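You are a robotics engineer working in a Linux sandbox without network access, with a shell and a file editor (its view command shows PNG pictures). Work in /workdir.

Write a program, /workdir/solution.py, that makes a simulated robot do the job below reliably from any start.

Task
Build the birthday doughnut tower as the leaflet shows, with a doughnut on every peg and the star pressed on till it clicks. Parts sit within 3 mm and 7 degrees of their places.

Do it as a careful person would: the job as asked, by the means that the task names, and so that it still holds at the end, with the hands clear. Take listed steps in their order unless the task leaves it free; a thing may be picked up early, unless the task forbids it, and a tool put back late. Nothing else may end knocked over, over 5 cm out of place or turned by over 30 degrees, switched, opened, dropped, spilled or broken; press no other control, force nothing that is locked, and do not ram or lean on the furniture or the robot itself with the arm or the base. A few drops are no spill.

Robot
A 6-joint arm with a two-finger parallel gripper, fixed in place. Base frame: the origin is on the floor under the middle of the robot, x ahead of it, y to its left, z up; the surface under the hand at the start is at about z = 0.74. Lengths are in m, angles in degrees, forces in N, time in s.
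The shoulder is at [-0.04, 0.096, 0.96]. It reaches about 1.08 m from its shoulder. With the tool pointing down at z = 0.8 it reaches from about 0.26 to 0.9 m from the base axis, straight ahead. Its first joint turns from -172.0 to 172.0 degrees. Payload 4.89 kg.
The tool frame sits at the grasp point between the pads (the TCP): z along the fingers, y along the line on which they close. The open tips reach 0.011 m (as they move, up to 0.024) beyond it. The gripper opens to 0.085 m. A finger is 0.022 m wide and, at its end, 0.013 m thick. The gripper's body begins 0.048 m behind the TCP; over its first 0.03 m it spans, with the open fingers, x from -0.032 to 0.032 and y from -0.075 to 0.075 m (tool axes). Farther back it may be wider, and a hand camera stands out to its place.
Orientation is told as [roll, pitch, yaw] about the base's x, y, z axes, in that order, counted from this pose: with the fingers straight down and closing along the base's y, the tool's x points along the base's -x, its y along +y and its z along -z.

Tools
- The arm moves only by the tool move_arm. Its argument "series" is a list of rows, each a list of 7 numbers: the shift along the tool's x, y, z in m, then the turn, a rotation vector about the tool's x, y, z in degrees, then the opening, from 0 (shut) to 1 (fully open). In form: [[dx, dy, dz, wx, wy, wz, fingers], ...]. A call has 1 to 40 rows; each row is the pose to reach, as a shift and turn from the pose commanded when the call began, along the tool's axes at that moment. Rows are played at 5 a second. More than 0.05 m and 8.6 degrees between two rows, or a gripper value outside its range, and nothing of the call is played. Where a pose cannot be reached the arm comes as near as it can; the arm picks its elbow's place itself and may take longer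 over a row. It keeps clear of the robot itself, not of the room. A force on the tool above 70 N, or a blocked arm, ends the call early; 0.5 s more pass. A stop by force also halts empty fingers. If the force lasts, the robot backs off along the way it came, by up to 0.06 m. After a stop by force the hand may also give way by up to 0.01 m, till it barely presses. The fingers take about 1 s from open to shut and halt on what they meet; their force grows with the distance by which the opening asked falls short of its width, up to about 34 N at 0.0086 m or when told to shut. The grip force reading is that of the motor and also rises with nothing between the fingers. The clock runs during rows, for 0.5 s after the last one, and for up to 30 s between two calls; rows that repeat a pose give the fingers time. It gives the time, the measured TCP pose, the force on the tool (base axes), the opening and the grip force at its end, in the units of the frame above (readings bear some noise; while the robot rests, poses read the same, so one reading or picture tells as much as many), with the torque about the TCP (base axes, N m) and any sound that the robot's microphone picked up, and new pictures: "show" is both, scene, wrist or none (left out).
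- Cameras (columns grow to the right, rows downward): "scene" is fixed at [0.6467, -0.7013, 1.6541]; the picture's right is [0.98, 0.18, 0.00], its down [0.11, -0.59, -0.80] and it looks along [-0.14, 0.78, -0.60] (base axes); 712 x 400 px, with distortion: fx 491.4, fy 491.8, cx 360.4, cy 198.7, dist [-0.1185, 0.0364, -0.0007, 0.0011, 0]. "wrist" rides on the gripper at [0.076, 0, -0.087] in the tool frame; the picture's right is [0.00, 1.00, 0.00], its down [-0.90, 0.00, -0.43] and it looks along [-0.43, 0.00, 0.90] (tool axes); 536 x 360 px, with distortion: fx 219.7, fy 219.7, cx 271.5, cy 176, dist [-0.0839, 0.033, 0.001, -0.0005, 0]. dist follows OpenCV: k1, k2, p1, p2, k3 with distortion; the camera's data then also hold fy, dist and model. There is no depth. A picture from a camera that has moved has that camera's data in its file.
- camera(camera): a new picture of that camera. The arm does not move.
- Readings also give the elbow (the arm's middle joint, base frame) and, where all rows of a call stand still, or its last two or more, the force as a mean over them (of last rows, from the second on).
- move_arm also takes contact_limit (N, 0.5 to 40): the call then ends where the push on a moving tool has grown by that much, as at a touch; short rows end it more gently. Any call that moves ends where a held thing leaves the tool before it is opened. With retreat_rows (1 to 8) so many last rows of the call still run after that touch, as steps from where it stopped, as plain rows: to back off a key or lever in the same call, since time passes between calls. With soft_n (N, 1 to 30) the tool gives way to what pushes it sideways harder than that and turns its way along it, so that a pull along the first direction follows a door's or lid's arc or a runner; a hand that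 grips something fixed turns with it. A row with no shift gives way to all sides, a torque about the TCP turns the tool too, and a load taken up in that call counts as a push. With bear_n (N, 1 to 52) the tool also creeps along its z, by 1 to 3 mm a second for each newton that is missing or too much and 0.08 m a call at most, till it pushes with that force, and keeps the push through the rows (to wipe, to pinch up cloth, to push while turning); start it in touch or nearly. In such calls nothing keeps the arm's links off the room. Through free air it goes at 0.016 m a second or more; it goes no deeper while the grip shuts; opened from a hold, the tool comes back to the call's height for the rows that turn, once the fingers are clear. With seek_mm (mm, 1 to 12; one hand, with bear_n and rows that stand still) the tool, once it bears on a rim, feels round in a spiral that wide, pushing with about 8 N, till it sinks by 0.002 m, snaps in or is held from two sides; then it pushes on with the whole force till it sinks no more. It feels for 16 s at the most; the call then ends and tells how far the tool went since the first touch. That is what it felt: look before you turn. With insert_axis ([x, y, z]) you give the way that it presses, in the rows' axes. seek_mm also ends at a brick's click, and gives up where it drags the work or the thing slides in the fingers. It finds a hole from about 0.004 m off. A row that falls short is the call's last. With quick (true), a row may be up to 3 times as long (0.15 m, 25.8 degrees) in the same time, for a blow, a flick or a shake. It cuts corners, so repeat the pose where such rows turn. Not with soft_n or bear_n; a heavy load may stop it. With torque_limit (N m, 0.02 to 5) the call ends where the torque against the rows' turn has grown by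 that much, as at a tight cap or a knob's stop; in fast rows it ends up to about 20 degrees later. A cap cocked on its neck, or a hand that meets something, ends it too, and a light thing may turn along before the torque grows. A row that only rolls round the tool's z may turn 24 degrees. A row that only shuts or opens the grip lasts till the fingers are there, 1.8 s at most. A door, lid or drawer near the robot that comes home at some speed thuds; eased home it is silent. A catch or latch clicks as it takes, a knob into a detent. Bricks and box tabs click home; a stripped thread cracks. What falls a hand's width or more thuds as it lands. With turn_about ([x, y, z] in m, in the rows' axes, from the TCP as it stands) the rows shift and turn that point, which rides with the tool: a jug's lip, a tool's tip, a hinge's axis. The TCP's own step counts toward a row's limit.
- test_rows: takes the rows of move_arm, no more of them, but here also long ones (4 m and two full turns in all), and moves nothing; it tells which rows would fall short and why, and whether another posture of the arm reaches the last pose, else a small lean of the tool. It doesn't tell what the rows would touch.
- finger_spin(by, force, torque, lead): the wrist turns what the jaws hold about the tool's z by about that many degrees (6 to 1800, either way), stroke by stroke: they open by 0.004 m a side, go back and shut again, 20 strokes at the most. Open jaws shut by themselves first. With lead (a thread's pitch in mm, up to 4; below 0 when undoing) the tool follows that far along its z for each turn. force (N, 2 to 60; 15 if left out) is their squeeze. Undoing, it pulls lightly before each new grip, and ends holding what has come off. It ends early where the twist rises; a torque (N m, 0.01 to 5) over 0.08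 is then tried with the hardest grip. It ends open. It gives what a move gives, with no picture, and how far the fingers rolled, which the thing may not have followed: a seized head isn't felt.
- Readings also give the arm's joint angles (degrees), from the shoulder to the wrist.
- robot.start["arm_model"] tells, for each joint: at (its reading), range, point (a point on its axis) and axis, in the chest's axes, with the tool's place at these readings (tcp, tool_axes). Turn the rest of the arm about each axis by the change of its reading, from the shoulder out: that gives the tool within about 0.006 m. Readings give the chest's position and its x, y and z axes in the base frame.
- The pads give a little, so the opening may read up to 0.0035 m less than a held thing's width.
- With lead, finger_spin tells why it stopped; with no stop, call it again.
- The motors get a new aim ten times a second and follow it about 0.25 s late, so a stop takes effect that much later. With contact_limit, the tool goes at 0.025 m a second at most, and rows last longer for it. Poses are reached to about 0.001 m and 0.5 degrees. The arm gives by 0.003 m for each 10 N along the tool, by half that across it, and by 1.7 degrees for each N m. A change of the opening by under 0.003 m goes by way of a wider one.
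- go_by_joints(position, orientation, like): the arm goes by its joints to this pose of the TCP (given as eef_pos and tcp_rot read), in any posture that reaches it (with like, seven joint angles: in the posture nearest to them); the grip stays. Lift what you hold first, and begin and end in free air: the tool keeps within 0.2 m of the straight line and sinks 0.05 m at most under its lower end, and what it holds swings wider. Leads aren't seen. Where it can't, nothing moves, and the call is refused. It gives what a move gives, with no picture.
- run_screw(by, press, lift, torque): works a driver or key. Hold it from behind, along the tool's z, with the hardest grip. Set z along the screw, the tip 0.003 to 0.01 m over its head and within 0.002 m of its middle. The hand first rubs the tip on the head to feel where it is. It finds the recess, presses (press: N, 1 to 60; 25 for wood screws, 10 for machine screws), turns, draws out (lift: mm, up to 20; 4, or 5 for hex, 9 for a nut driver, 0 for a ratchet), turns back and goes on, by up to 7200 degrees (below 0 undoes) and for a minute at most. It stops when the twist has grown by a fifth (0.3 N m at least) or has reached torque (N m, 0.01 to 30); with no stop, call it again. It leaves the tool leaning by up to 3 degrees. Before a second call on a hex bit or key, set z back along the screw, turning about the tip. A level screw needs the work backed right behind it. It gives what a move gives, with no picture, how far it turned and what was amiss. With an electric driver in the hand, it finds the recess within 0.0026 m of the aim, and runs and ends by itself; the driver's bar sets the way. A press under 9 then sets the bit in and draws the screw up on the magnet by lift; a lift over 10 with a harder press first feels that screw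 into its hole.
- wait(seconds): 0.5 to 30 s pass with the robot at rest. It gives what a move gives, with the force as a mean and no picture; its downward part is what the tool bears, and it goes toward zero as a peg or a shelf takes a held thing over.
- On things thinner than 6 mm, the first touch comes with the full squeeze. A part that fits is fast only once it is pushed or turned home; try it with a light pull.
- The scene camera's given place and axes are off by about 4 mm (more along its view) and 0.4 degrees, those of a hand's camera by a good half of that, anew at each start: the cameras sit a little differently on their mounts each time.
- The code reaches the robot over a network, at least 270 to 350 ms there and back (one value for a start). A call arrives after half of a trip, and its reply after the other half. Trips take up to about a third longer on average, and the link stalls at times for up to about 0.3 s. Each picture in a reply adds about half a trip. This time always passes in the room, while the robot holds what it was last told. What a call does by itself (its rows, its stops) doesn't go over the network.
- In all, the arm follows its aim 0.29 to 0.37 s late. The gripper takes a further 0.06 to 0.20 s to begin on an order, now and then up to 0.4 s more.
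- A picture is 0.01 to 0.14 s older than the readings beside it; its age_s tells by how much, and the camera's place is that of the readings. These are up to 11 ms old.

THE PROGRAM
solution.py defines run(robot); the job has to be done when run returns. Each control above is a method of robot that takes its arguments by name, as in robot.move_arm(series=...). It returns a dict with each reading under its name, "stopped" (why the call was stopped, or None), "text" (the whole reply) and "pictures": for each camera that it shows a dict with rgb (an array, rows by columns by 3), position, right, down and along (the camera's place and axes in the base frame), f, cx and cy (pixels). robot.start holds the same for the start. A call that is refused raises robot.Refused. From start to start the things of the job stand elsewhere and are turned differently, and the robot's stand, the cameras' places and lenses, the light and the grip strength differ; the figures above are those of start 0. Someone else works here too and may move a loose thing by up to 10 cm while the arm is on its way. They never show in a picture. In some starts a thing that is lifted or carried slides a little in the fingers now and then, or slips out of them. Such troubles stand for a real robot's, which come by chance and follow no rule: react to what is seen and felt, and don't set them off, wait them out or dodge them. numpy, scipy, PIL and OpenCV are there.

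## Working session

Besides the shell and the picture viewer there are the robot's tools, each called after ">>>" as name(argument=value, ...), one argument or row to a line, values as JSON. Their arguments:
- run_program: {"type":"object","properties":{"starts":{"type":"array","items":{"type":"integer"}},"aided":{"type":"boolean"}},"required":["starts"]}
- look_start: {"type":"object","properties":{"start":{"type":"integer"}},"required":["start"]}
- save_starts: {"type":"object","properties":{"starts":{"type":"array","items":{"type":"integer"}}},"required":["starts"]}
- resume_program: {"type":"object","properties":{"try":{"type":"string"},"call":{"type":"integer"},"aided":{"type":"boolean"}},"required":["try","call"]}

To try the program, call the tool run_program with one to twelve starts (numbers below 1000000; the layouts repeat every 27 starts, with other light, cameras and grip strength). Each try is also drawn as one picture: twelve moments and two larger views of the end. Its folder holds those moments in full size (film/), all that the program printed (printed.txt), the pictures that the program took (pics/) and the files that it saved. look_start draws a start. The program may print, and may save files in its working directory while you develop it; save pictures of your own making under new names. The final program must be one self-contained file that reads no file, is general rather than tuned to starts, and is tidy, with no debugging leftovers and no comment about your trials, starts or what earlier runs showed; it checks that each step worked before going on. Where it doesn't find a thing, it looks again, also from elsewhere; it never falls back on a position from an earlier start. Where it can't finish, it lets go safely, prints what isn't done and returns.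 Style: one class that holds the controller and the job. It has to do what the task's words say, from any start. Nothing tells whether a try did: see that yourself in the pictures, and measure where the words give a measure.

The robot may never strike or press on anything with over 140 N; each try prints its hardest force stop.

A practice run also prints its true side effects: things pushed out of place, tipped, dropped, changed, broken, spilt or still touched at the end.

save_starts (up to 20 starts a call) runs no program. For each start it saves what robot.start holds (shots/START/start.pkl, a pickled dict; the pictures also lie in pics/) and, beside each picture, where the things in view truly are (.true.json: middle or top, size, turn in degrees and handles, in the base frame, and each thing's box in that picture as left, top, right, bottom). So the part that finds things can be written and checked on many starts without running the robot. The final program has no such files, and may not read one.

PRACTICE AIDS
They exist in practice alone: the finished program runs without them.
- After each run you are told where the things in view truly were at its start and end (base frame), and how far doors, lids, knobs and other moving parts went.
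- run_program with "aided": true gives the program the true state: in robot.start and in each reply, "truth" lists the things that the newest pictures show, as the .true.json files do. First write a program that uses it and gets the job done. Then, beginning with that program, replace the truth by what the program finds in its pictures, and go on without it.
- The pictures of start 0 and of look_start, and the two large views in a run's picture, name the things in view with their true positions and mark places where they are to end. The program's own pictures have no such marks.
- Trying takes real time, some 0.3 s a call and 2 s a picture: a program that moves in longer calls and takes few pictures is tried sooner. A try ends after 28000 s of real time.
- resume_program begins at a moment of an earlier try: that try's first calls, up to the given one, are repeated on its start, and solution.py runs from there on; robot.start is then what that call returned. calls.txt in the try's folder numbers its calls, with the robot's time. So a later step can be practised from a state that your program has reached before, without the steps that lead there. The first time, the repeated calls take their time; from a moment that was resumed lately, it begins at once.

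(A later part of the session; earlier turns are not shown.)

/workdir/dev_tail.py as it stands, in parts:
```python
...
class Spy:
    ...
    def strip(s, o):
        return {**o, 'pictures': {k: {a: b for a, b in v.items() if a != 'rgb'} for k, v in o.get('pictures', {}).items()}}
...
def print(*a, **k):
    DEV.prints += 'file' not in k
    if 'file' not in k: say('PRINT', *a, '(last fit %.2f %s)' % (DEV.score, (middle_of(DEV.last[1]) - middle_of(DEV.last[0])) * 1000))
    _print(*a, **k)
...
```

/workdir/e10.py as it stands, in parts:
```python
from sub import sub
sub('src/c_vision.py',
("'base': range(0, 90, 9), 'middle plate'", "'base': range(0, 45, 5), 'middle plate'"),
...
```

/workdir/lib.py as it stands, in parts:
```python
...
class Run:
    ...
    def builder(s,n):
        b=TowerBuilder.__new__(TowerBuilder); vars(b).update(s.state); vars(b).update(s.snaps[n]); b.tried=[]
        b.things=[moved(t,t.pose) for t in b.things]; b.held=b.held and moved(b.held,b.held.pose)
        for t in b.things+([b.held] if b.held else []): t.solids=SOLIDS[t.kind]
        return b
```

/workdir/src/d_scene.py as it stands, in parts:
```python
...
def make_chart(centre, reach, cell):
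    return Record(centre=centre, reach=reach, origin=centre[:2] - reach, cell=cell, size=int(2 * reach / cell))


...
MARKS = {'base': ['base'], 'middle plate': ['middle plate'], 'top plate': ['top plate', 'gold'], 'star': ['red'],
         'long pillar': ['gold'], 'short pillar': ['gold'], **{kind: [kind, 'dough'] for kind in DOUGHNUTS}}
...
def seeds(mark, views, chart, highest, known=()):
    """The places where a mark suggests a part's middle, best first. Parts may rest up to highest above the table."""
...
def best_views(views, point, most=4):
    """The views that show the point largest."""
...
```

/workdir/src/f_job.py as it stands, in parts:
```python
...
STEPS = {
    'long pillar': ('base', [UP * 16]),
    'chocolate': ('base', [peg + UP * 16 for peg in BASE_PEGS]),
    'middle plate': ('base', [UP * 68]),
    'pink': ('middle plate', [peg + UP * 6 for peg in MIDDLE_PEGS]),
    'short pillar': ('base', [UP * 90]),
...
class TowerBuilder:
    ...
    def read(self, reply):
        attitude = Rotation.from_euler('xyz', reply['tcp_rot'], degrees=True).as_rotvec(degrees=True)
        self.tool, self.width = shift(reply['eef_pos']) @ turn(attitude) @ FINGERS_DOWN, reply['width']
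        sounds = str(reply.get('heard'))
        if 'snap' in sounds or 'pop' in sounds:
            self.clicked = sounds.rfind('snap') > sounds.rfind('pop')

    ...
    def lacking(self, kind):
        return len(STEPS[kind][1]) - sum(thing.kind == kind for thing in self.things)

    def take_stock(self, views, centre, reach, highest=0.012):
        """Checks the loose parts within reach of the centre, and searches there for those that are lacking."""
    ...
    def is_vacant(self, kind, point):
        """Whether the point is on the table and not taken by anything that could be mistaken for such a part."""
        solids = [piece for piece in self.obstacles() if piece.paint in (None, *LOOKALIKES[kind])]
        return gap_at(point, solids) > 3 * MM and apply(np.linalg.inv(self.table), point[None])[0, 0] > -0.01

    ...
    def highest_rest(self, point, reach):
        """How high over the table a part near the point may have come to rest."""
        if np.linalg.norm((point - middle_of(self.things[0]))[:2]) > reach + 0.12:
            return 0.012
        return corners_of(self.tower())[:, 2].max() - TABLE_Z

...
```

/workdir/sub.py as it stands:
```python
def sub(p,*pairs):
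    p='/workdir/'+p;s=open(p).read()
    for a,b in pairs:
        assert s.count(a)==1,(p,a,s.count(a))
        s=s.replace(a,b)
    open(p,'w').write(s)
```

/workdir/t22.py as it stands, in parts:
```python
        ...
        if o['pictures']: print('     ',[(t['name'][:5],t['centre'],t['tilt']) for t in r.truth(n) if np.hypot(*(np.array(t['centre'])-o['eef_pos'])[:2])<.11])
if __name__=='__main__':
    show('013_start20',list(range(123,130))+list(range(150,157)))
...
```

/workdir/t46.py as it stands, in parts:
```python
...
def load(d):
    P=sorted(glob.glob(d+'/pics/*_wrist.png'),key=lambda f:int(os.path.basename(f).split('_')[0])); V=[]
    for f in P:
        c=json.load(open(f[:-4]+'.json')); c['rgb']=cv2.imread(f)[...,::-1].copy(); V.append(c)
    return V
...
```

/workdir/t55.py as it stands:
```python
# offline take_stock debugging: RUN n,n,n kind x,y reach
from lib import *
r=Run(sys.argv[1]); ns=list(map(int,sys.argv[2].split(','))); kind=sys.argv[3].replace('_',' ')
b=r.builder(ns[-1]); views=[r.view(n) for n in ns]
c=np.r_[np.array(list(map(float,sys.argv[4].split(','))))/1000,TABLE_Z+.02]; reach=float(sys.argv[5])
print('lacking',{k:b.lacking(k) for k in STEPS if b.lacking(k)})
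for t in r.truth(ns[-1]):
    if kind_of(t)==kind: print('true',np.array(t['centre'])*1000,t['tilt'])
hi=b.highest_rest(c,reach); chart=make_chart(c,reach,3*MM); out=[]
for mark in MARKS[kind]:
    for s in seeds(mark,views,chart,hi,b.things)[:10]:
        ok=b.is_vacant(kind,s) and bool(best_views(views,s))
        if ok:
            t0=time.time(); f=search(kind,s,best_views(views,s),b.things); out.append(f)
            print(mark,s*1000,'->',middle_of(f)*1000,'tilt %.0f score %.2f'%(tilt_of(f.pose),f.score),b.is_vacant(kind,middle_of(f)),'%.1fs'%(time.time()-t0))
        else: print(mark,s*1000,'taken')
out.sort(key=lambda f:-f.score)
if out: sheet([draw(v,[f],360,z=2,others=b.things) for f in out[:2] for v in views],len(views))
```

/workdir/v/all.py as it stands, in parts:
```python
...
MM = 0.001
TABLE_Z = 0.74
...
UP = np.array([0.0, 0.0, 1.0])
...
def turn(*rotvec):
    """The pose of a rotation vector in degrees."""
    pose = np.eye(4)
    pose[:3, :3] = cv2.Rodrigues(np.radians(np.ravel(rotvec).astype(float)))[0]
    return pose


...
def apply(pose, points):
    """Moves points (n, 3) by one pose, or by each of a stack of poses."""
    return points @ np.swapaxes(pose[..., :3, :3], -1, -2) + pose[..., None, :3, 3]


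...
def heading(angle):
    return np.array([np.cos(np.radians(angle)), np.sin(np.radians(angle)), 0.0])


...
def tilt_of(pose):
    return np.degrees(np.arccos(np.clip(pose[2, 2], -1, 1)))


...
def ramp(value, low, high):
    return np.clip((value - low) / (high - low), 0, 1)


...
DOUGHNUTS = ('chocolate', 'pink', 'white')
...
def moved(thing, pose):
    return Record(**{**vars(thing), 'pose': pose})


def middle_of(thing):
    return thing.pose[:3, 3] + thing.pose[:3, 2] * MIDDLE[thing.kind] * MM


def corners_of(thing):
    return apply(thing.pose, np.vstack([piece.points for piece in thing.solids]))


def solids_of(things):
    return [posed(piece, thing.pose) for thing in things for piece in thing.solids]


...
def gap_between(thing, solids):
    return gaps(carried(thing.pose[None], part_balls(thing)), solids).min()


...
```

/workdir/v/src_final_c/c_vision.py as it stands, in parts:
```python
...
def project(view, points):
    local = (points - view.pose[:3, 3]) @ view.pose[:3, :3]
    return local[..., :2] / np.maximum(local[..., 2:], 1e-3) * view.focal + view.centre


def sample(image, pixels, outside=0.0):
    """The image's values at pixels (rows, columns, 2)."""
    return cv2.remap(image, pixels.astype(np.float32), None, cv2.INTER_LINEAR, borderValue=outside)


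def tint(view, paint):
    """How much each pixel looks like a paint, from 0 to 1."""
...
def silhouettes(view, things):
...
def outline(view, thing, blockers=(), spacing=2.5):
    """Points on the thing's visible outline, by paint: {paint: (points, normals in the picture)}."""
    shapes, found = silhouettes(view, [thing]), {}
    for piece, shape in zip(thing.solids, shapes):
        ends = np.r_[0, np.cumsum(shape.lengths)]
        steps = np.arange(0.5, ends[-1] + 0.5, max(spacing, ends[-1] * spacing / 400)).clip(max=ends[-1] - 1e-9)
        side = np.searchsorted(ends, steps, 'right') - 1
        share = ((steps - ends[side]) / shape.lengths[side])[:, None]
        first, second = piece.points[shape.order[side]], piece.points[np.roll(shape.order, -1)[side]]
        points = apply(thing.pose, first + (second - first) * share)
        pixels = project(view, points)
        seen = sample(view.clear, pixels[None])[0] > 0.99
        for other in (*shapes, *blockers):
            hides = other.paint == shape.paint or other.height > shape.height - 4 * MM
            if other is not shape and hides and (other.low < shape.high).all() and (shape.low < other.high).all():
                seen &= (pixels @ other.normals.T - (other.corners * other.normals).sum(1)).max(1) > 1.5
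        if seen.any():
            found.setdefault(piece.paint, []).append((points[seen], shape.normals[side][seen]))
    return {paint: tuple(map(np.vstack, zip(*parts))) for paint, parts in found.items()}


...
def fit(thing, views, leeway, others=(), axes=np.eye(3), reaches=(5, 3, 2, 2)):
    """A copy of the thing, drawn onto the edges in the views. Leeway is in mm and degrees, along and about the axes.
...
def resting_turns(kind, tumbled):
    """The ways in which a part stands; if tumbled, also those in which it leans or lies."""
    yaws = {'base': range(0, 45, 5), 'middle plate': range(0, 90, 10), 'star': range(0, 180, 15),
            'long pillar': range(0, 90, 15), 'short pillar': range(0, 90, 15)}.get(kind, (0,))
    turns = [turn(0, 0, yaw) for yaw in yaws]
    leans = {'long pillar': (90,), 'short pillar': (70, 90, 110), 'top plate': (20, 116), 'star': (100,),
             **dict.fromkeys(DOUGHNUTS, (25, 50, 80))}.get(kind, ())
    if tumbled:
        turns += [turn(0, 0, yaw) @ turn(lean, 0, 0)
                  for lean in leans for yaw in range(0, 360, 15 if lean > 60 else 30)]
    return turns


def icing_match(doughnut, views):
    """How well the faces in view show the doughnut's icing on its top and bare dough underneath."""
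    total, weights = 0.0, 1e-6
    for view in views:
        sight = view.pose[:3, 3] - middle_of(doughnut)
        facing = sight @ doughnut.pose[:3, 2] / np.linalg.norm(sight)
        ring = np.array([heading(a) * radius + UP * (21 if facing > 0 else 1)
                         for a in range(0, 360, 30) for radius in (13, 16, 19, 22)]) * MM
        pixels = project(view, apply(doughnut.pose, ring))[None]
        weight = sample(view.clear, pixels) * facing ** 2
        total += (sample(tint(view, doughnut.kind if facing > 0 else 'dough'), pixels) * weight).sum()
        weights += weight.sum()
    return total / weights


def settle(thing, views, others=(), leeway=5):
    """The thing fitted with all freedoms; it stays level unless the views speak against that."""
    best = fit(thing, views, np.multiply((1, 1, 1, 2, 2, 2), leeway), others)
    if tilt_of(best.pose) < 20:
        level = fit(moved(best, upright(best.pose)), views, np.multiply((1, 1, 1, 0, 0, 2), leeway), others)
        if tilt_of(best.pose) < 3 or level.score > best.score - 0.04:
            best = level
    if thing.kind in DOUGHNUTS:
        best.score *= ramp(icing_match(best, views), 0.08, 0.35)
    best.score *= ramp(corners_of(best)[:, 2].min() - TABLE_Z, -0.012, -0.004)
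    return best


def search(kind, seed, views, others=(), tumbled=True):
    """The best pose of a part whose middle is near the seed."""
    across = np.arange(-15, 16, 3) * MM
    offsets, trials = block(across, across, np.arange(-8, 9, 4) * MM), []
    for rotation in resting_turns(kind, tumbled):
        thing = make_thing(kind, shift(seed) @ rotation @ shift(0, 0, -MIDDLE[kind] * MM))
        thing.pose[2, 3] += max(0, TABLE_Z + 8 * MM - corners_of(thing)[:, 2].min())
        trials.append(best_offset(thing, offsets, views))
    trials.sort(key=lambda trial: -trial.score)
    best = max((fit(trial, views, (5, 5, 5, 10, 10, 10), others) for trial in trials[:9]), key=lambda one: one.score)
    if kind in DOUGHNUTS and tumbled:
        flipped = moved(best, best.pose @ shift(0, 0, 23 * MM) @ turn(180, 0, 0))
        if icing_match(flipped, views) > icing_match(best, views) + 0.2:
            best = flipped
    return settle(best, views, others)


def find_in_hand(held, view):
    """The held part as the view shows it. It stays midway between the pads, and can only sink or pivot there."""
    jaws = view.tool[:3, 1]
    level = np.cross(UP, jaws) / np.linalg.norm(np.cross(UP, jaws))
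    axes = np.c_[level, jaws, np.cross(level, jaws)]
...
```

View /workdir/v/a.png

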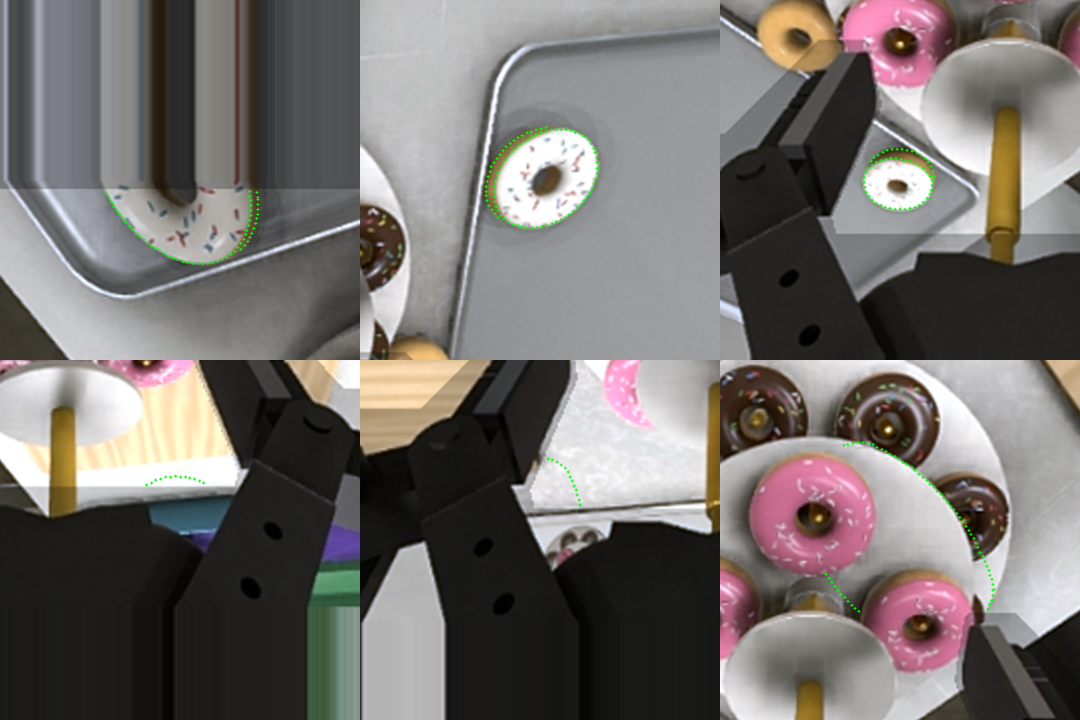

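```bash
cd /workdir && python - <<'E'
from sub import sub
sub('src/c_vision.py',
('''    leans = {'long pillar': (90,), 'short pillar': (70, 90, 110), 'top plate': (20, 116), 'star': (100,),
             **dict.fromkeys(DOUGHNUTS, (25, 50, 80))}.get(kind, ())
    if tumbled:
        turns += [turn(0, 0, yaw) @ turn(lean, 0, 0)
                  for lean in leans for yaw in range(0, 360, 15 if lean > 60 else 30)]
    return turns
''','''    leans = {'long pillar': (90,), 'middle plate': (12, 24, 36), 'short pillar': (70, 90, 110), 'star': (100,),
             'top plate': (20, 116), **dict.fromkeys(DOUGHNUTS, (25, 50, 80, 145, 175))}.get(kind, ())
    if tumbled:
        turns += [turn(0, 0, yaw) @ turn(lean, 0, 0)
                  for lean in leans for yaw in range(0, 360, 15 if 60 < lean < 120 else 30)]
    return turns
'''),
('''            best = flipped
    return settle(best, views, others)
''','''            best = flipped
    if kind == 'middle plate' and tilt_of(best.pose) > 4:
        spun = [moved(best, best.pose @ turn(0, 0, angle)) for angle in range(0, 90, 6)]
        best = max((fit(trial, views, (2, 2, 2, 2, 2, 2), others) for trial in spun), key=lambda one: one.score)
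    best = settle(best, views, others)
    best.score *= ramp(share_in_view(best, views, others), 0.2, 0.45)
    return best
'''),
('''def search(kind, seed''','''def share_in_view(thing, views, others):
    """How much of the thing's outline is hidden neither by the others nor by the hand, in the two best views."""
    def count(view, blockers):
        return sum(len(points) for points, _ in outline(view, thing, blockers).values())

    shares = []
    for view in views:
        bare = Record(**{**vars(view), 'clear': None})
        shares.append(count(view, silhouettes(view, others)) / max(count(bare, ()), 1))
    return np.mean(sorted(shares)[-2:])


def search(kind, seed'''),
("        seen = sample(view.clear, pixels[None])[0] > 0.99\n","        seen = sample(view.clear, pixels[None])[0] > 0.99 if view.clear is not None else np.ones(len(pixels), bool)\n"))
sub('t55.py',("'tilt %.0f score %.2f'%(tilt_of(f.pose),f.score)","'tilt %.0f score %.2f share %.2f'%(tilt_of(f.pose),f.score,share_in_view(f,best_views(views,s),b.things))"))
E
python t55.py 023_start3511 513,515,517,519 pink 509,382 .2 | sed -n 5,7p;  python t55.py 023_start3507 348,350,352 middle_plate 498,475 .22 | head -6;  python t55.py 023_start3501 562,564,566 white 361,442 .22;python t55.py 023_start3501 617,619,621 white 277,382 .13
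```

```text
pink [480. 434. 832.] -> [480.85 431.9  826.54] tilt 0 score 0.89 share 0.71 True 1.5s
pink [675. 578. 776.] -> [667.76 592.2  777.01] tilt 35 score 0.10 share 0.46 True 0.8s
pink [420. 578. 752.] -> [419.84 554.73 761.48] tilt 0 score 0.02 share 1.00 True 1.6s
lacking {'middle plate': 1}
true [581. 437. 789.] 20
middle plate [572. 444. 785.] -> [578.8  439.54 783.27] tilt 20 score 0.93 share 0.65 True 3.4s
middle plate [635. 621. 797.] -> [614.68 612.97 805.33] tilt 41 score 0.31 share 0.65 True 3.7s
middle plate [560. 471. 845.] -> [552.62 475.15 850.96] tilt 24 score 0.28 share 0.47 True 3.1s
middle plate [473. 402. 773.] -> [489.22 383.49 781.96] tilt 28 score 0.26 share 0.67 True 4.1s
lacking {'white': 2}
white [186. 537. 755.] -> [185.07 538.4  756.65] tilt 0 score 0.83 share 1.00 True 1.5s
white [195. 516. 791.] -> [187.05 531.22 780.19] tilt 45 score 0.50 share 0.88 True 1.5s
white [468. 426. 911.] -> [461.79 425.79 905.9 ] tilt 67 score 0.57 share 0.71 True 0.6s
white [306. 444. 755.] taken
white [366. 498. 827.] taken
white [450. 405. 911.] -> [437.5  421.18 907.99] tilt 79 score 0.66 share 0.55 True 0.5s
white [420. 375. 791.] -> [401.42 384.01 788.59] tilt 86 score 0.00 share 0.09 True 1.6s
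white [447. 351. 755.] -> [431.58 366.07 780.85] tilt 85 score 0.29 share 0.47 True 1.4s
white [390. 504. 815.] taken
white [300. 417. 827.] -> [292.29 435.94 827.85] tilt 85 score 0.60 share 0.46 False 1.4s
dough [321. 591. 752.] -> [321.04 590.44 748.57] tilt 169 score 0.64 share 0.68 True 1.1s
dough [402. 519. 880.] -> [392.3  503.02 884.84] tilt 64 score 0.46 share 0.50 True 0.8s
dough [357. 444. 912.] -> [360.41 429.35 918.21] tilt 77 score 0.40 share 0.50 True 1.1s
dough [537. 594. 752.] -> [552.37 605.16 784.84] tilt 79 score 0.08 share 0.26 True 1.3s
dough [162. 453. 752.] -> [159.24 463.44 769.91] tilt 81 score 0.20 share 1.00 True 1.9s
dough [288. 471. 888.] -> [295.48 464.45 892.87] tilt 80 score 0.38 share 0.48 True 1.0s
dough [330. 501. 920.] -> [332.3  501.06 909.97] tilt 78 score 0.08 share 0.24 True 1.0s
dough [288. 447. 856.] -> [290.61 451.85 861.25] tilt 87 score 0.42 share 0.51 True 1.7s
dough [294. 507. 840.] -> [292.95 502.54 832.29] tilt 51 score 0.38 share 0.73 True 1.4s
dough [471. 222. 760.] -> [453.47 215.95 781.73] tilt 39 score 0.21 share 0.83 True 1.9s
lacking {}
white [285. 252. 839.] taken
white [312. 447. 827.] taken
white [216. 486. 827.] -> [221.55 470.25 811.16] tilt 55 score 0.27 share 0.77 True 1.2s
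white [252. 441. 863.] -> [254.41 451.37 862.24] tilt 51 score 0.34 share 0.34 True 0.9s
white [327. 438. 803.] -> [326.47 434.41 796.82] tilt 84 score 0.00 share 0.19 True 1.7s
white [384. 402. 803.] -> [369. 387. 807.] tilt 80 score 0.00 share 0.00 False 0.5s
white [318. 315. 791.] -> [325.8  324.69 789.24] tilt 21 score 0.30 share 0.83 True 1.6s
white [195. 375. 887.] -> [182.8  374.54 881.56] tilt 95 score 0.45 share 0.77 True 0.5s
white [189. 348. 851.] taken
white [330. 468. 803.] -> [320.44 485.6  803.71] tilt 54 score 0.00 share 0.10 True 1.0s
dough [339. 438. 848.] -> [353.67 438.65 855.12] tilt 79 score 0.00 share 0.09 True 0.6s
dough [402. 252. 752.] -> [417.09 237.53 768.28] tilt 60 score 0.37 share 0.82 True 1.7s
dough [147. 369. 752.] taken
dough [147. 399. 816.] taken
dough [351. 336. 808.] -> [337.37 336.05 803.04] tilt 92 score 0.15 share 0.63 True 0.9s
```

```bash
cd /workdir && python - <<'E'
from sub import sub
s=open('/workdir/src/c_vision.py').read()
old=s[s.index('def icing_match'):s.index('def settle')]
sub('src/c_vision.py',(old,'''def paint_match(doughnut, views):
    """How well the faces in view show the doughnut's icing on its top, and bare dough on its side and underneath."""
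    around = np.array([heading(angle) for angle in range(0, 360, 30)])
    ring = np.vstack([around * radius for radius in (13, 16, 19, 22)])
    faces = ((doughnut.kind, ring + UP * 21, UP), ('dough', ring + UP, -UP), ('dough', around * 27 + UP * 8, around))
    shown, seen = {doughnut.kind: 0.5, 'dough': 0.5}, {doughnut.kind: 0.5, 'dough': 0.5}
    for view, (paint, points, normals) in product(views, faces):
        sight = (view.pose[:3, 3] - middle_of(doughnut)) @ doughnut.pose[:3, :3]
        pixels = project(view, apply(doughnut.pose, points * MM))[None]
        weight = sample(view.clear, pixels) * np.maximum(normals @ sight / np.linalg.norm(sight), 0) ** 2
        shown[paint] += (sample(tint(view, paint), pixels) * weight).sum()
        seen[paint] += weight.sum()
    return min(shown[paint] / seen[paint] for paint in seen)


'''),('ramp(icing_match(best, views), 0.08, 0.35)','ramp(paint_match(best, views), 0.08, 0.35)'),
('icing_match(flipped, views) > icing_match(best, views) + 0.2','paint_match(flipped, views) > paint_match(best, views) + 0.2'))
open('/workdir/v/old_icing.py','w').write(old)
E
cat > t57.py <<'E'
# paint_match on real doughnuts in logged stock-takings, confirmations and tier checks
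from lib import *
import re,ast
exec(open('v/old_icing.py').read())
R={}
for d in sorted(glob.glob('runs/021_start*')+glob.glob('runs/018_start*')):
    r=Run(d[5:]); ks=sorted(r.snaps); L=open(d+'/dev.txt').read().split('\n'); V={}
    def view(n):
        if n not in V: V[n]=r.view(n)
        return V[n]
    for l in L:
        m=re.match(r'\s*(\d+).* stock (\[.*?\])',l)
        if m:
            n=int(m[1]); nx=[k for k in ks if k>n]
            if not nx: continue
            vs=[view(k) for k in ast.literal_eval(m[2])]
            c=np.array(list(map(float,re.search(r'\] \[(.*?)\]',l)[1].split())))/1000
            for t in r.snaps[nx[0]]['things']:
                if t.kind in DOUGHNUTS and t.place is None and (len(vs)>6 or np.linalg.norm(middle_of(t)[:2]-c)<.03):
                    bv=best_views(vs,middle_of(t))
                    if bv: R.setdefault((t.kind,'survey' if len(vs)>6 else 'close'),[]).append((paint_match(t,bv),icing_match(t,bv)))
        m=re.match(r'\s*(\d+).* sits True (chocolate|pink|white) (\d)',l)
        if m:
            n=int(m[1]); t=[t for t in r.snaps[n]['things'] if t.kind==m[2] and t.place==int(m[3])]
            if t:
                vs=[view(k) for k in ks if n-5<=k<=n]; bv=best_views(vs,middle_of(t[0]))
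                if bv: R.setdefault((m[2],'placed%d'%min(len(vs),2)),[]).append((paint_match(t[0],bv),icing_match(t[0],bv)))
for k,v in sorted(R.items()): print(k,len(v),'new',np.percentile(np.array(v)[:,0],(0,1,5,50)),'old',np.percentile(np.array(v)[:,1],(0,1,5,50)))
E
time python t57.py;  python t55.py 023_start3501 562,564,566 white 361,442 .22
```

```text
('chocolate', 'close') 138 new [0.23 0.26 0.3  0.47] old [0.51 0.56 0.58 0.67]
('chocolate', 'placed1') 197 new [0.22 0.27 0.31 0.53] old [0.21 0.26 0.32 0.71]
('chocolate', 'placed2') 238 new [0.16 0.17 0.19 0.32] old [0.39 0.45 0.48 0.59]
('chocolate', 'survey') 192 new [0.11 0.11 0.13 0.22] old [0.52 0.55 0.59 0.72]
('pink', 'close') 32 new [0.28 0.28 0.31 0.5 ] old [0.75 0.77 0.84 0.93]
('pink', 'placed1') 103 new [0.35 0.36 0.42 0.54] old [0.88 0.9  0.91 0.94]
('pink', 'placed2') 109 new [0.14 0.14 0.17 0.25] old [0.73 0.77 0.82 0.9 ]
('pink', 'survey') 96 new [0.11 0.12 0.12 0.26] old [0.73 0.9  0.93 0.97]
('white', 'close') 8 new [0.4  0.41 0.41 0.54] old [0.95 0.95 0.95 0.99]
('white', 'placed1') 48 new [0.47 0.48 0.51 0.54] old [0.83 0.84 0.85 0.91]
('white', 'placed2') 48 new [0.23 0.23 0.24 0.31] old [0.83 0.84 0.85 0.91]
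('white', 'survey') 48 new [0.11 0.11 0.13 0.22] old [0.99 0.99 1.   1.  ]
lacking {'white': 2}
white [186. 537. 755.] -> [185.07 538.4  756.65] tilt 0 score 0.83 share 1.00 True 1.9s
white [195. 516. 791.] -> [187.05 531.22 780.19] tilt 45 score 0.50 share 0.88 True 1.8s
white [468. 426. 911.] -> [461.79 425.79 905.9 ] tilt 67 score 0.20 share 0.71 True 0.5s
white [306. 444. 755.] taken
white [366. 498. 827.] taken
white [450. 405. 911.] -> [437.5  421.18 907.99] tilt 79 score 0.62 share 0.55 True 0.6s
white [420. 375. 791.] -> [401.42 384.01 788.59] tilt 86 score 0.00 share 0.09 True 1.4s
white [447. 351. 755.] -> [431.58 366.07 780.85] tilt 85 score 0.23 share 0.47 True 1.8s
white [390. 504. 815.] taken
white [300. 417. 827.] -> [292.29 435.94 827.85] tilt 85 score 0.42 share 0.46 False 1.6s
dough [321. 591. 752.] -> [321.04 590.44 748.57] tilt 169 score 0.64 share 0.68 True 1.6s
dough [402. 519. 880.] -> [392.3  503.02 884.84] tilt 64 score 0.46 share 0.50 True 0.8s
dough [357. 444. 912.] -> [360.41 429.35 918.21] tilt 77 score 0.40 share 0.50 True 0.9s
dough [537. 594. 752.] -> [552.37 605.16 784.84] tilt 79 score 0.08 share 0.26 True 1.6s
dough [162. 453. 752.] -> [159.24 463.44 769.91] tilt 81 score 0.18 share 1.00 True 2.0s
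dough [288. 471. 888.] -> [295.48 464.45 892.87] tilt 80 score 0.21 share 0.48 True 1.1s
dough [330. 501. 920.] -> [332.3  501.06 909.97] tilt 78 score 0.05 share 0.24 True 0.7s
dough [288. 447. 856.] -> [290.61 451.85 861.25] tilt 87 score 0.28 share 0.51 True 1.5s
dough [294. 507. 840.] -> [292.95 502.54 832.29] tilt 51 score 0.06 share 0.73 True 1.4s
dough [471. 222. 760.] -> [453.47 215.95 781.73] tilt 39 score 0.20 share 0.83 True 1.6s
real	1m2.071s
user	1m4.657s
sys	0m5.248s
```

```bash
cd /workdir && python - <<'E'
from sub import sub
s=open('/workdir/src/c_vision.py').read()
sub('src/c_vision.py',(s[s.index('def paint_match'):s.index('def settle')],open('/workdir/v/old_icing.py').read()),
('ramp(paint_match(best, views), 0.08, 0.35)','ramp(icing_match(best, views), 0.08, 0.35)'),
('paint_match(flipped, views) > paint_match(best, views) + 0.2','icing_match(flipped, views) > icing_match(best, views) + 0.2'),
("    best.score *= ramp(share_in_view(best, views, others), 0.2, 0.45)\n",""))
E
cat > t58.py <<'E'
# phantom benchmark: search round the tower for a part that is not there; keep all candidates with features
from lib import *
import re
from multiprocessing import Pool
def job(d):
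    r=Run(d[5:]); ks=sorted(r.snaps); out=[]
    L=open(d+'/dev.txt').read().split('\n')
    for after,kinds in (('chocolate',('middle plate','pink','short pillar')),('pink',('white','short pillar','top plate')),('top plate',('white','star')),('white',('star',))):
        ns=[int(l.split()[0]) for l in L if 'sits True '+after in l]
        if not ns: continue
        n=ns[-1]; i=ks.index(n); views=[r.view(k) for k in ks[i-2:i+1]]
        for kind in kinds:
            b=r.builder(n); real=[t for t in b.things if t.kind==kind]; b.things=[t for t in b.things if t.kind!=kind]
            c=np.r_[middle_of(b.things[0])[:2],TABLE_Z+.02]; chart=make_chart(c,.2,3*MM); hi=b.highest_rest(c,.2)
            for mark in MARKS[kind]:
                for s in [s for s in seeds(mark,views,chart,hi,b.things) if b.is_vacant(kind,s) and best_views(views,s)][:4]:
                    bv=best_views(views,s); f=search(kind,s,bv,b.things)
                    if f.score>.3: out.append((d,n,f,min(np.linalg.norm(middle_of(t)-middle_of(f)) for t in real),[v.n for v in bv]))
    return out
if __name__=='__main__':
    with Pool(2) as p: R=sum(p.map(job,sorted(glob.glob('runs/021_start*'))),[])
    pickle.dump(R,open('v/phantoms.pkl','wb')); print(len(R))
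E
export OMP_NUM_THREADS=1 OPENBLAS_NUM_THREADS=1; time python t58.py
```

```text
241
real	6m28.111s
user	12m42.500s
sys	0m0.706s
```

```bash
cd /workdir && cat > t59.py <<'E'
from lib import *
R=pickle.load(open('v/phantoms.pkl','rb')); runs={}
def count(view,thing,blockers): return sum(len(p) for p,_ in outline(view,thing,blockers).values())
rows=[]
for d,n,f,dist,ns in R:
    r=runs.setdefault(d,None) or Run(d[5:]); runs[d]=r
    b=r.builder(n); b.things=[t for t in b.things if t.kind!=f.kind]; views=[r.view(k) for k in ns]
    mid=middle_of(f); rests=corners_of(f)[:,2].min()<TABLE_Z+.025 or gap_between(f,solids_of(b.things))<.01
    if not(rests and b.is_vacant(f.kind,mid)) or f.score<.4: continue
    sh=sorted(count(v,f,silhouettes(v,b.things))/max(count(Record(**{**vars(v),'clear':None}),f,()),1) for v in views)
    per=sorted(fit(f,[v],np.zeros(6),b.things,reaches=(2,)).score for v in views)
    deep=gap_between(f,[s for s in solids_of(b.things) if s.paint!='gold'])
    rows.append((dist>.015,f.kind,f.score,tilt_of(f.pose),sh[-2:] ,per[-2:],deep*1e3,(corners_of(f)[:,2].min()-TABLE_Z)*1e3,dist*1e3))
for x in sorted(rows,key=lambda x:(x[0],x[1],-x[2])): print('PH ' if x[0] else 'ok ','%-13s %.2f tilt %3.0f'%x[1:4],'share',np.round(x[4],2),'per',np.round(x[5],2),'deep %.0f low %.0f dist %.0f'%x[6:])
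E
python t59.py
```

```text
ok  pink          1.00 tilt  71 share [0.21] per [1.] deep 50 low -0 dist 10
ok  pink          0.92 tilt   0 share [0.62 0.98] per [0.89 0.93] deep 26 low 5 dist 1
ok  pink          0.91 tilt   0 share [1. 1.] per [0.89 0.92] deep 44 low 5 dist 0
ok  pink          0.91 tilt   0 share [1. 1.] per [0.9  0.92] deep 49 low 5 dist 0
ok  pink          0.90 tilt   0 share [1. 1.] per [0.9  0.91] deep 49 low 5 dist 0
ok  pink          0.88 tilt   0 share [1. 1.] per [0.88 0.9 ] deep 49 low 6 dist 1
ok  pink          0.88 tilt   0 share [1.] per [0.88] deep 43 low 5 dist 2
ok  pink          0.88 tilt   0 share [1. 1.] per [0.86 0.9 ] deep 50 low 6 dist 1
ok  pink          0.86 tilt   0 share [0.49 1.  ] per [0.84 0.89] deep 50 low 1 dist 1
ok  pink          0.86 tilt   0 share [1. 1.] per [0.85 0.86] deep 38 low 5 dist 1
ok  pink          0.81 tilt   0 share [0.39 1.  ] per [0.74 0.82] deep 43 low 5 dist 2
ok  short pillar  0.87 tilt   0 share [0.94 1.  ] per [0.83 0.94] deep 16 low 9 dist 0
ok  short pillar  0.86 tilt   0 share [1. 1.] per [0.82 0.94] deep 15 low 10 dist 1
ok  short pillar  0.86 tilt  84 share [0.62 1.  ] per [0.84 0.85] deep 39 low -1 dist 1
ok  short pillar  0.86 tilt  84 share [0.62 1.  ] per [0.84 0.85] deep 39 low -1 dist 1
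ok  short pillar  0.85 tilt   0 share [1. 1.] per [0.84 0.85] deep 50 low 0 dist 1
ok  short pillar  0.85 tilt   0 share [0.54 1.  ] per [0.82 0.89] deep 50 low -0 dist 1
ok  short pillar  0.84 tilt  87 share [0.33 1.  ] per [0.83 0.86] deep 26 low 1 dist 0
ok  short pillar  0.82 tilt  91 share [0.41 1.  ] per [0.79 0.8 ] deep 27 low -2 dist 3
ok  short pillar  0.81 tilt   0 share [1. 1.] per [0.85 0.87] deep 43 low 2 dist 0
ok  short pillar  0.79 tilt   0 share [1. 1.] per [0.76 0.84] deep 44 low 1 dist 1
ok  short pillar  0.75 tilt   0 share [1. 1.] per [0.78 0.83] deep 50 low -1 dist 1
ok  short pillar  0.71 tilt  85 share [0.5 1. ] per [0.6  0.93] deep 40 low -0 dist 1
ok  short pillar  0.62 tilt  92 share [1. 1.] per [0.56 0.64] deep 50 low -2 dist 10
ok  short pillar  0.56 tilt  78 share [0.67 1.  ] per [0.48 0.77] deep 48 low -2 dist 5
ok  star          0.77 tilt   0 share [0.87 1.  ] per [0.74 0.8 ] deep 50 low 10 dist 1
ok  star          0.76 tilt   0 share [0.97 1.  ] per [0.76 0.77] deep 50 low 10 dist 1
ok  star          0.72 tilt  86 share [0.75 0.91] per [0.7  0.73] deep -5 low 0 dist 4
ok  star          0.72 tilt  85 share [0.74 0.96] per [0.71 0.73] deep -5 low 1 dist 3
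ok  star          0.67 tilt   0 share [1. 1.] per [0.63 0.73] deep 36 low -1 dist 1
ok  star          0.67 tilt   0 share [1. 1.] per [0.63 0.72] deep 50 low 11 dist 1
ok  star          0.65 tilt   0 share [1. 1.] per [0.6  0.73] deep 37 low -1 dist 1
ok  star          0.64 tilt   0 share [1. 1.] per [0.61 0.69] deep 50 low 10 dist 1
ok  star          0.64 tilt  87 share [0.69 0.74] per [0.63 0.69] deep -6 low 0 dist 4
ok  star          0.63 tilt   0 share [1. 1.] per [0.59 0.65] deep 50 low 10 dist 0
ok  star          0.61 tilt   0 share [1. 1.] per [0.56 0.65] deep 50 low 9 dist 1
ok  top plate     0.93 tilt   4 share [0.8 1. ] per [0.86 0.98] deep 43 low 11 dist 3
ok  top plate     0.88 tilt   0 share [1. 1.] per [0.85 0.9 ] deep 50 low 9 dist 0
ok  top plate     0.87 tilt   0 share [1. 1.] per [0.85 0.9 ] deep 50 low 9 dist 0
ok  top plate     0.87 tilt   0 share [1. 1.] per [0.85 0.9 ] deep 50 low 9 dist 0
ok  top plate     0.85 tilt   4 share [1.] per [0.85] deep 48 low 14 dist 7
ok  white         0.86 tilt   0 share [0.53 1.  ] per [0.85 0.86] deep 50 low 6 dist 0
ok  white         0.83 tilt   0 share [1. 1.] per [0.79 0.85] deep 50 low 4 dist 2
ok  white         0.82 tilt   0 share [0.52 1.  ] per [0.8  0.83] deep 50 low 5 dist 1
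PH  middle plate  0.45 tilt  36 share [0.33] per [0.44] deep 40 low 6 dist 312
PH  short pillar  0.58 tilt  73 share [1. 1.] per [0.15 0.81] deep 50 low 19 dist 27
PH  short pillar  0.55 tilt  69 share [1. 1.] per [0.3  0.67] deep 50 low 8 dist 23
PH  short pillar  0.52 tilt 103 share [1. 1.] per [0.11 0.72] deep 50 low 20 dist 33
PH  short pillar  0.49 tilt  71 share [1. 1.] per [0.15 0.62] deep 43 low 23 dist 40
PH  star          0.46 tilt  96 share [0.8 1. ] per [0.21 0.7 ] deep 34 low -3 dist 38
PH  star          0.43 tilt   6 share [0.19 1.  ] per [0.   0.55] deep 50 low -1 dist 58
PH  top plate     0.61 tilt 118 share [0.37] per [0.64] deep 5 low 94 dist 202
PH  top plate     0.48 tilt 119 share [0.03 0.17] per [0.11 0.34] deep -5 low 30 dist 168
PH  top plate     0.44 tilt 121 share [0.31 0.33] per [0.38 0.52] deep -9 low 20 dist 346
PH  top plate     0.42 tilt 108 share [0.45 0.63] per [0.33 0.44] deep -7 low 18 dist 293
PH  top plate     0.42 tilt 110 share [0.46 0.59] per [0.37 0.5 ] deep -7 low 24 dist 265
PH  top plate     0.40 tilt 120 share [0.34 0.34] per [0.29 0.49] deep 2 low 42 dist 202
PH  top plate     0.40 tilt 115 share [0.39 0.52] per [0.3  0.54] deep -7 low 26 dist 259
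PH  top plate     0.40 tilt 121 share [0.84] per [0.44] deep 50 low 11 dist 372
PH  white         0.81 tilt  47 share [0.47] per [0.91] deep 50 low 24 dist 72
PH  white         0.76 tilt  52 share [0.25 0.34] per [0.73 0.92] deep -10 low 2 dist 357
PH  white         0.73 tilt  79 share [0.   0.22] per [0.   0.69] deep -7 low 15 dist 338
PH  white         0.73 tilt   4 share [1.] per [0.73] deep 50 low 23 dist 46
PH  white         0.70 tilt  57 share [0.33 0.34] per [0.6 0.9] deep -10 low 1 dist 379
PH  white         0.68 tilt  56 share [0.31 0.37] per [0.53 0.91] deep -10 low 1 dist 415
PH  white         0.61 tilt  46 share [0.22 0.31] per [0.47 0.84] deep -10 low 2 dist 405
PH  white         0.56 tilt  81 share [0.   0.22] per [0.   0.62] deep -9 low 27 dist 358
PH  white         0.53 tilt  41 share [0.42] per [0.55] deep 45 low 16 dist 460
PH  white         0.52 tilt  47 share [0.75 0.77] per [0.31 0.94] deep 11 low 151 dist 317
PH  white         0.50 tilt  73 share [1.] per [0.48] deep 5 low 34 dist 500
PH  white         0.48 tilt  37 share [0.39 0.39] per [0.56 0.64] deep -5 low 31 dist 321
PH  white         0.46 tilt  49 share [0.2  0.36] per [0.31 0.83] deep -6 low 36 dist 262
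PH  white         0.46 tilt  56 share [0.01 0.16] per [0.05 0.38] deep -4 low 30 dist 265
PH  white         0.46 tilt  48 share [0.74 0.78] per [0.24 0.9 ] deep 12 low 152 dist 315
PH  white         0.45 tilt  46 share [0.74 0.75] per [0.21 0.93] deep 10 low 150 dist 325
PH  white         0.45 tilt  47 share [0.74 0.77] per [0.25 0.9 ] deep 10 low 150 dist 293
PH  white         0.45 tilt  25 share [0.41 1.  ] per [0.28 0.57] deep 50 low 22 dist 37
PH  white         0.44 tilt  48 share [0.76 0.79] per [0.22 0.88] deep 12 low 153 dist 385
PH  white         0.44 tilt  45 share [0.78 0.79] per [0.16 0.92] deep 11 low 152 dist 324
PH  white         0.42 tilt  25 share [0.   0.13] per [0.   0.38] deep -7 low 17 dist 360
PH  white         0.42 tilt  28 share [0.52 0.82] per [0.39 0.58] deep 50 low 7 dist 396
PH  white         0.42 tilt  95 share [0.72 0.9 ] per [0.07 0.5 ] deep 50 low 7 dist 472
PH  white         0.40 tilt  48 share [0.67 0.93] per [0.31 0.66] deep -4 low 135 dist 327
PH  white         0.40 tilt  84 share [0.75 1.  ] per [0.   0.46] deep 50 low 29 dist 448
PH  white         0.40 tilt  43 share [0.64 0.91] per [0.28 0.62] deep -4 low 133 dist 367
PH  white         0.40 tilt  26 share [0.33 0.59] per [0.29 0.51] deep -8 low 11 dist 388
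```

```bash
cd /workdir && python - <<'E'
from sub import sub
s=open('/workdir/src/c_vision.py').read()
sub('src/c_vision.py',(s[s.index('def share_in_view'):s.index('def search')],'''def second_opinion(thing, views, others):
    """The thing's score in the second best view. A view in which the others hide most of it counts for less."""
    scores = [0.0]
    for view in views:
        visible, whole = (sum(len(points) for points, _ in outline(view, thing, blockers).values())
                          for blockers in (silhouettes(view, others), ()))
        scores.append(fit(thing, [view], np.zeros(6), others, reaches=(2,)).score * min(visible / (0.6 * whole + 1), 1))
    return sorted(scores)[-2]


'''),
("        seen = sample(view.clear, pixels[None])[0] > 0.99 if view.clear is not None else np.ones(len(pixels), bool)\n","        seen = sample(view.clear, pixels[None])[0] > 0.99\n"),
('''    best = settle(best, views, others)
    return best
''','''    best = settle(best, views, others)
    best.score = min(best.score, second_opinion(best, views, others))
    return best
'''))
sub('t55.py',("'tilt %.0f score %.2f share %.2f'%(tilt_of(f.pose),f.score,share_in_view(f,best_views(views,s),b.things))","'tilt %.0f score %.2f'%(tilt_of(f.pose),f.score)"))
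E
cat > t60.py <<'E'
from lib import *
R=pickle.load(open('v/phantoms.pkl','rb')); runs={}; o={0:[],1:[]}
for d,n,f,dist,ns in R:
    r=runs.setdefault(d,None) or Run(d[5:]); runs[d]=r
    b=r.builder(n); b.things=[t for t in b.things if t.kind!=f.kind]; views=[r.view(k) for k in ns]
    rests=corners_of(f)[:,2].min()<TABLE_Z+.025 or gap_between(f,solids_of(b.things))<.01
    if rests and b.is_vacant(f.kind,middle_of(f)) and f.score>.4: o[dist>.015].append((round(min(f.score,second_opinion(f,views,b.things)),2),f.kind))
print('real',sorted(o[0])[:10]); print('phantom',sorted(o[1])[-10:])
E
cat > t61.py <<'E'
# regression: first stock-taking of logged runs with the present source
from lib import *
import re,ast
from multiprocessing import Pool
def job(d):
    r=Run(d[5:]); l=next(l for l in open(d+'/dev.txt') if ' stock ' in l); ns=ast.literal_eval(re.search(r'stock (\[.*?\])',l)[1])
    b=r.builder(min(k for k in r.snaps if k>ns[-1])); old=b.things[1:]; b.things=b.things[:1]; b.room=b.room[:-3]; t0=time.process_time()
    b.take_stock([r.view(n) for n in ns],b.chart.centre,b.chart.reach)
    diff=[(t.kind,middle_of(t)*1000,round(t.score,2)) for t in b.things[1:] if min([np.linalg.norm(middle_of(t)-middle_of(o)) for o in old if o.kind==t.kind]+[1])>.004]
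    return '%s %.0fs lacking %s (was %s) low %s diff %s'%(d[5:],time.process_time()-t0,{k:b.lacking(k) for k in STEPS if b.lacking(k)},l.split('lacking')[1].strip(),sorted((round(float(t.score),2),t.kind) for t in b.things[1:])[:2],diff)
if __name__=='__main__':
    with Pool(2) as p:
        for x in p.imap(job,sorted(sum([glob.glob('runs/%s_start*'%a) for a in sys.argv[1:]],[]))): print(x,flush=True)
E
export OMP_NUM_THREADS=1 OPENBLAS_NUM_THREADS=1; python t60.py; python t55.py 023_start3501 562,564,566 white 361,442 .22 | awk '$NF~/s$/' | sort -t' ' -k1 | cut -c1-110; time python t61.py 021 023
```

```text
< truncated: earlier output is in /tmp/bash_jobs.1000/676df21239af/stdout >
star'), (np.float64(0.59), 'star'), (np.float64(0.6), 'short pillar'), (np.float64(0.6), 'star')]
phantom [(np.float64(0.28), 'white'), (np.float64(0.29), 'white'), (np.float64(0.3), 'short pillar'), (np.float64(0.31), 'white'), (np.float64(0.31), 'white'), (np.float64(0.32), 'white'), (np.float64(0.33), 'white'), (np.float64(0.33), 'white'), (np.float64(0.36), 'white'), (np.float64(0.39), 'white')]
dough [162. 453. 752.] -> [159.24 463.44 769.91] tilt 81 score 0.19 True 1.5s
dough [288. 447. 856.] -> [290.61 451.85 861.25] tilt 87 score 0.24 True 1.6s
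dough [288. 471. 888.] -> [295.48 464.45 892.87] tilt 80 score 0.35 True 0.8s
dough [294. 507. 840.] -> [292.95 502.54 832.29] tilt 51 score 0.38 True 1.8s
dough [321. 591. 752.] -> [321.04 590.44 748.57] tilt 169 score 0.64 True 1.2s
dough [330. 501. 920.] -> [332.3  501.06 909.97] tilt 78 score 0.00 True 1.0s
dough [357. 444. 912.] -> [360.41 429.35 918.21] tilt 77 score 0.38 True 0.8s
dough [402. 519. 880.] -> [392.3  503.02 884.84] tilt 64 score 0.41 True 0.8s
dough [471. 222. 760.] -> [453.47 215.95 781.73] tilt 39 score 0.20 True 1.7s
dough [537. 594. 752.] -> [552.37 605.16 784.84] tilt 79 score 0.00 True 1.2s
white [186. 537. 755.] -> [185.07 538.4  756.65] tilt 0 score 0.81 True 1.5s
white [195. 516. 791.] -> [187.05 531.22 780.19] tilt 45 score 0.45 True 1.3s
white [300. 417. 827.] -> [292.29 435.94 827.85] tilt 85 score 0.32 False 1.3s
white [420. 375. 791.] -> [401.42 384.01 788.59] tilt 86 score 0.00 True 1.2s
white [447. 351. 755.] -> [431.58 366.07 780.85] tilt 85 score 0.05 True 1.3s
white [450. 405. 911.] -> [437.5  421.18 907.99] tilt 79 score 0.00 True 0.5s
white [468. 426. 911.] -> [461.79 425.79 905.9 ] tilt 67 score 0.00 True 0.4s
021_start2702 43s lacking {} (was {}) low [(0.54, 'star'), (0.72, 'long pillar')] diff []
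021_start2704 47s lacking {} (was {}) low [(0.72, 'short pillar'), (0.77, 'chocolate')] diff [('chocolate', array([155.32, 859.2 , 755.33]), np.float64(0.78))]
021_start2706 51s lacking {'chocolate': 1} (was {}) low [(0.67, 'star'), (0.68, 'long pillar')] diff []
021_start2709 40s lacking {} (was {}) low [(0.66, 'short pillar'), (0.75, 'chocolate')] diff []
021_start2710 38s lacking {} (was {}) low [(0.65, 'short pillar'), (0.65, 'star')] diff []
021_start2712 39s lacking {} (was {}) low [(0.71, 'star'), (0.73, 'chocolate')] diff []
021_start2714 43s lacking {} (was {}) low [(0.68, 'chocolate'), (0.68, 'long pillar')] diff []
021_start2716 43s lacking {} (was {}) low [(0.68, 'chocolate'), (0.69, 'long pillar')] diff []
021_start2718 52s lacking {'chocolate': 1} (was {}) low [(0.7, 'star'), (0.73, 'chocolate')] diff [('chocolate', array([ 54.54, 637.73, 756.18]), np.float64(0.73))]
021_start2721 44s lacking {} (was {}) low [(0.48, 'long pillar'), (0.73, 'star')] diff []
021_start2723 45s lacking {} (was {}) low [(0.61, 'long pillar'), (0.73, 'chocolate')] diff []
021_start2726 44s lacking {} (was {}) low [(0.68, 'long pillar'), (0.7, 'star')] diff []
023_start3501 50s lacking {} (was {}) low [(0.61, 'star'), (0.74, 'long pillar')] diff []
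023_start3504 44s lacking {} (was {}) low [(0.54, 'long pillar'), (0.76, 'chocolate')] diff []
023_start3505 42s lacking {} (was {}) low [(0.64, 'star'), (0.69, 'middle plate')] diff []
023_start3507 46s lacking {} (was {}) low [(0.75, 'short pillar'), (0.78, 'star')] diff []
023_start3508 49s lacking {} (was {}) low [(0.63, 'star'), (0.73, 'short pillar')] diff []
023_start3511 53s lacking {} (was {}) low [(0.73, 'short pillar'), (0.76, 'chocolate')] diff []
023_start3513 41s lacking {} (was {}) low [(0.61, 'star'), (0.67, 'chocolate')] diff []
023_start3515 38s lacking {} (was {}) low [(0.44, 'short pillar'), (0.59, 'long pillar')] diff []
023_start3517 38s lacking {} (was {}) low [(0.65, 'short pillar'), (0.66, 'star')] diff []
023_start3519 43s lacking {} (was {}) low [(0.72, 'short pillar'), (0.72, 'star')] diff []
023_start3520 39s lacking {} (was {}) low [(0.63, 'star'), (0.64, 'long pillar')] diff []
Still running in the background as job /tmp/bash_jobs.1000/676df21239af (pid 6573).
```

```bash
cd /workdir && sleep 20; head -c 600 /tmp/bash_jobs.1000/676df21239af/stdout; echo; cat > t62.py <<'E'
from lib import *
import re,ast
for d in sys.argv[1:]:
    r=Run(d); l=next(l for l in open('runs/'+d+'/dev.txt') if ' stock ' in l); ns=ast.literal_eval(re.search(r'stock (\[.*?\])',l)[1])
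    b=r.builder(min(k for k in r.snaps if k>ns[-1])); old=b.things[1:]; b.things=b.things[:1]; views=[r.view(n) for n in ns]
    print(d,[ (middle_of(t)*1000).round() for t in old if t.kind=='chocolate'])
    for s in seeds('chocolate',views,make_chart(b.chart.centre,b.chart.reach,3*MM),.012,b.things)[:14]:
        bv=best_views(views,s)
        if not bv: print(s*1000,'no view'); continue
        f=search('chocolate',s,bv,b.things,False); print(s*1000,b.is_vacant('chocolate',s),len(bv),middle_of(f)*1000,'%.2f %.2f'%(f.score,settle(f,bv,b.things).score))
E
python t62.py 021_start2706 021_start2718
```

```text
real [(0.0, 'pink'), (0.0, 'pink'), (0.0, 'top plate'), (np.float64(0.48), 'short pillar'), (np.float64(0.52), 'short pillar'), (np.float64(0.56), 'short pillar'), (np.float64(0.56), 'star'), (np.float64(0.59), 'star'), (np.float64(0.6), 'short pillar'), (np.float64(0.6), 'star')]
phantom [(np.float64(0.28), 'white'), (np.float64(0.29), 'white'), (np.float64(0.3), 'short pillar'), (np.float64(0.31), 'white'), (np.float64(0.31), 'white'), (np.float64(0.32), 'white'), (np.float64(0.33), 'white'), (np.float64(0.33), 'white'), (np.float64(0.36), 'white'), (np.float64(0.39), 'white')]
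dough [162. 4
021_start2706 [array([386., 821., 755.]), array([ 84., 867., 755.]), array([177., 945., 754.]), array([194., 603., 757.]), array([-28., 774., 755.]), array([194., 499., 757.]), array([ 90., 707., 758.]), array([351., 655., 758.])]
[386.53 829.32 752.  ] True 4 [385.81 821.38 754.54] 0.84 0.84
[-30.47 781.32 752.  ] True 1 [-28.15 774.23 754.65] 0.00 0.81
[173.53 952.32 752.  ] True 4 [176.67 945.45 753.98] 0.82 0.82
[ 80.53 871.32 752.  ] True 4 [ 84.18 866.96 754.58] 0.83 0.83
[353.53 661.32 752.  ] True 4 [351.06 655.22 757.69] 0.76 0.76
[ 89.53 715.32 752.  ] True 4 [ 89.86 707.08 757.73] 0.79 0.79
[188.53 607.32 752.  ] True 4 [194.26 602.77 757.41] 0.82 0.82
[194.53 505.32 752.  ] True 4 [194.02 498.52 757.45] 0.79 0.79
[1130.53 -202.68  752.  ] True 1 [1142.46 -214.29  751.34] 0.00 0.02
[1130.53 -298.68  776.  ] no view
[188.53 184.32 752.  ] False 1 [196.19 193.38 755.49] 0.00 0.06
[983.53 841.32 776.  ] no view
[950.53 814.32 776.  ] no view
[425.53 196.32 768.  ] True 4 [408.07 191.84 768.54] 0.11 0.11
021_start2718 [array([-119.,  746.,  753.]), array([-44., 854., 750.]), array([212., 689., 756.]), array([ 58., 765., 757.]), array([316., 690., 755.]), array([367., 883., 752.]), array([101., 960., 753.]), array([-33., 834., 771.])]
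[-48.47 856.32 752.  ] True 1 [-44.23 854.24 750.43] 0.00 0.85
[101.53 964.32 752.  ] True 4 [100.67 959.65 753.3 ] 0.76 0.77
[-120.47  751.32  752.  ] True 2 [-118.85  745.92  752.73] 0.82 0.83
[-36.47 835.32 776.  ] True 1 [-33.28 833.62 770.86] 0.00 0.75
[317.53 694.32 752.  ] True 4 [316.31 690.23 754.78] 0.81 0.81
[ 56.53 772.32 752.  ] True 3 [ 57.53 765.47 756.69] 0.80 0.80
[368.53 886.32 752.  ] True 3 [367.05 882.62 751.62] 0.78 0.79
[ 50.53 640.32 752.  ] True 4 [ 54.54 637.73 756.18] 0.73 0.72
[212.53 694.32 752.  ] True 4 [211.54 689.21 756.4 ] 0.82 0.82
[1094.53 -166.68  752.  ] True 1 [1082.62 -179.42  764.42] 0.00 0.16
[1061.53 -157.68  776.  ] True 1 [1053.08 -169.25  785.3 ] 0.00 0.18
[404.53 205.32 768.  ] True 4 [389.21 203.93 770.44] 0.18 0.17
[1130.53 -244.68  776.  ] no view
[1022.53  973.32  752.  ] no view
```

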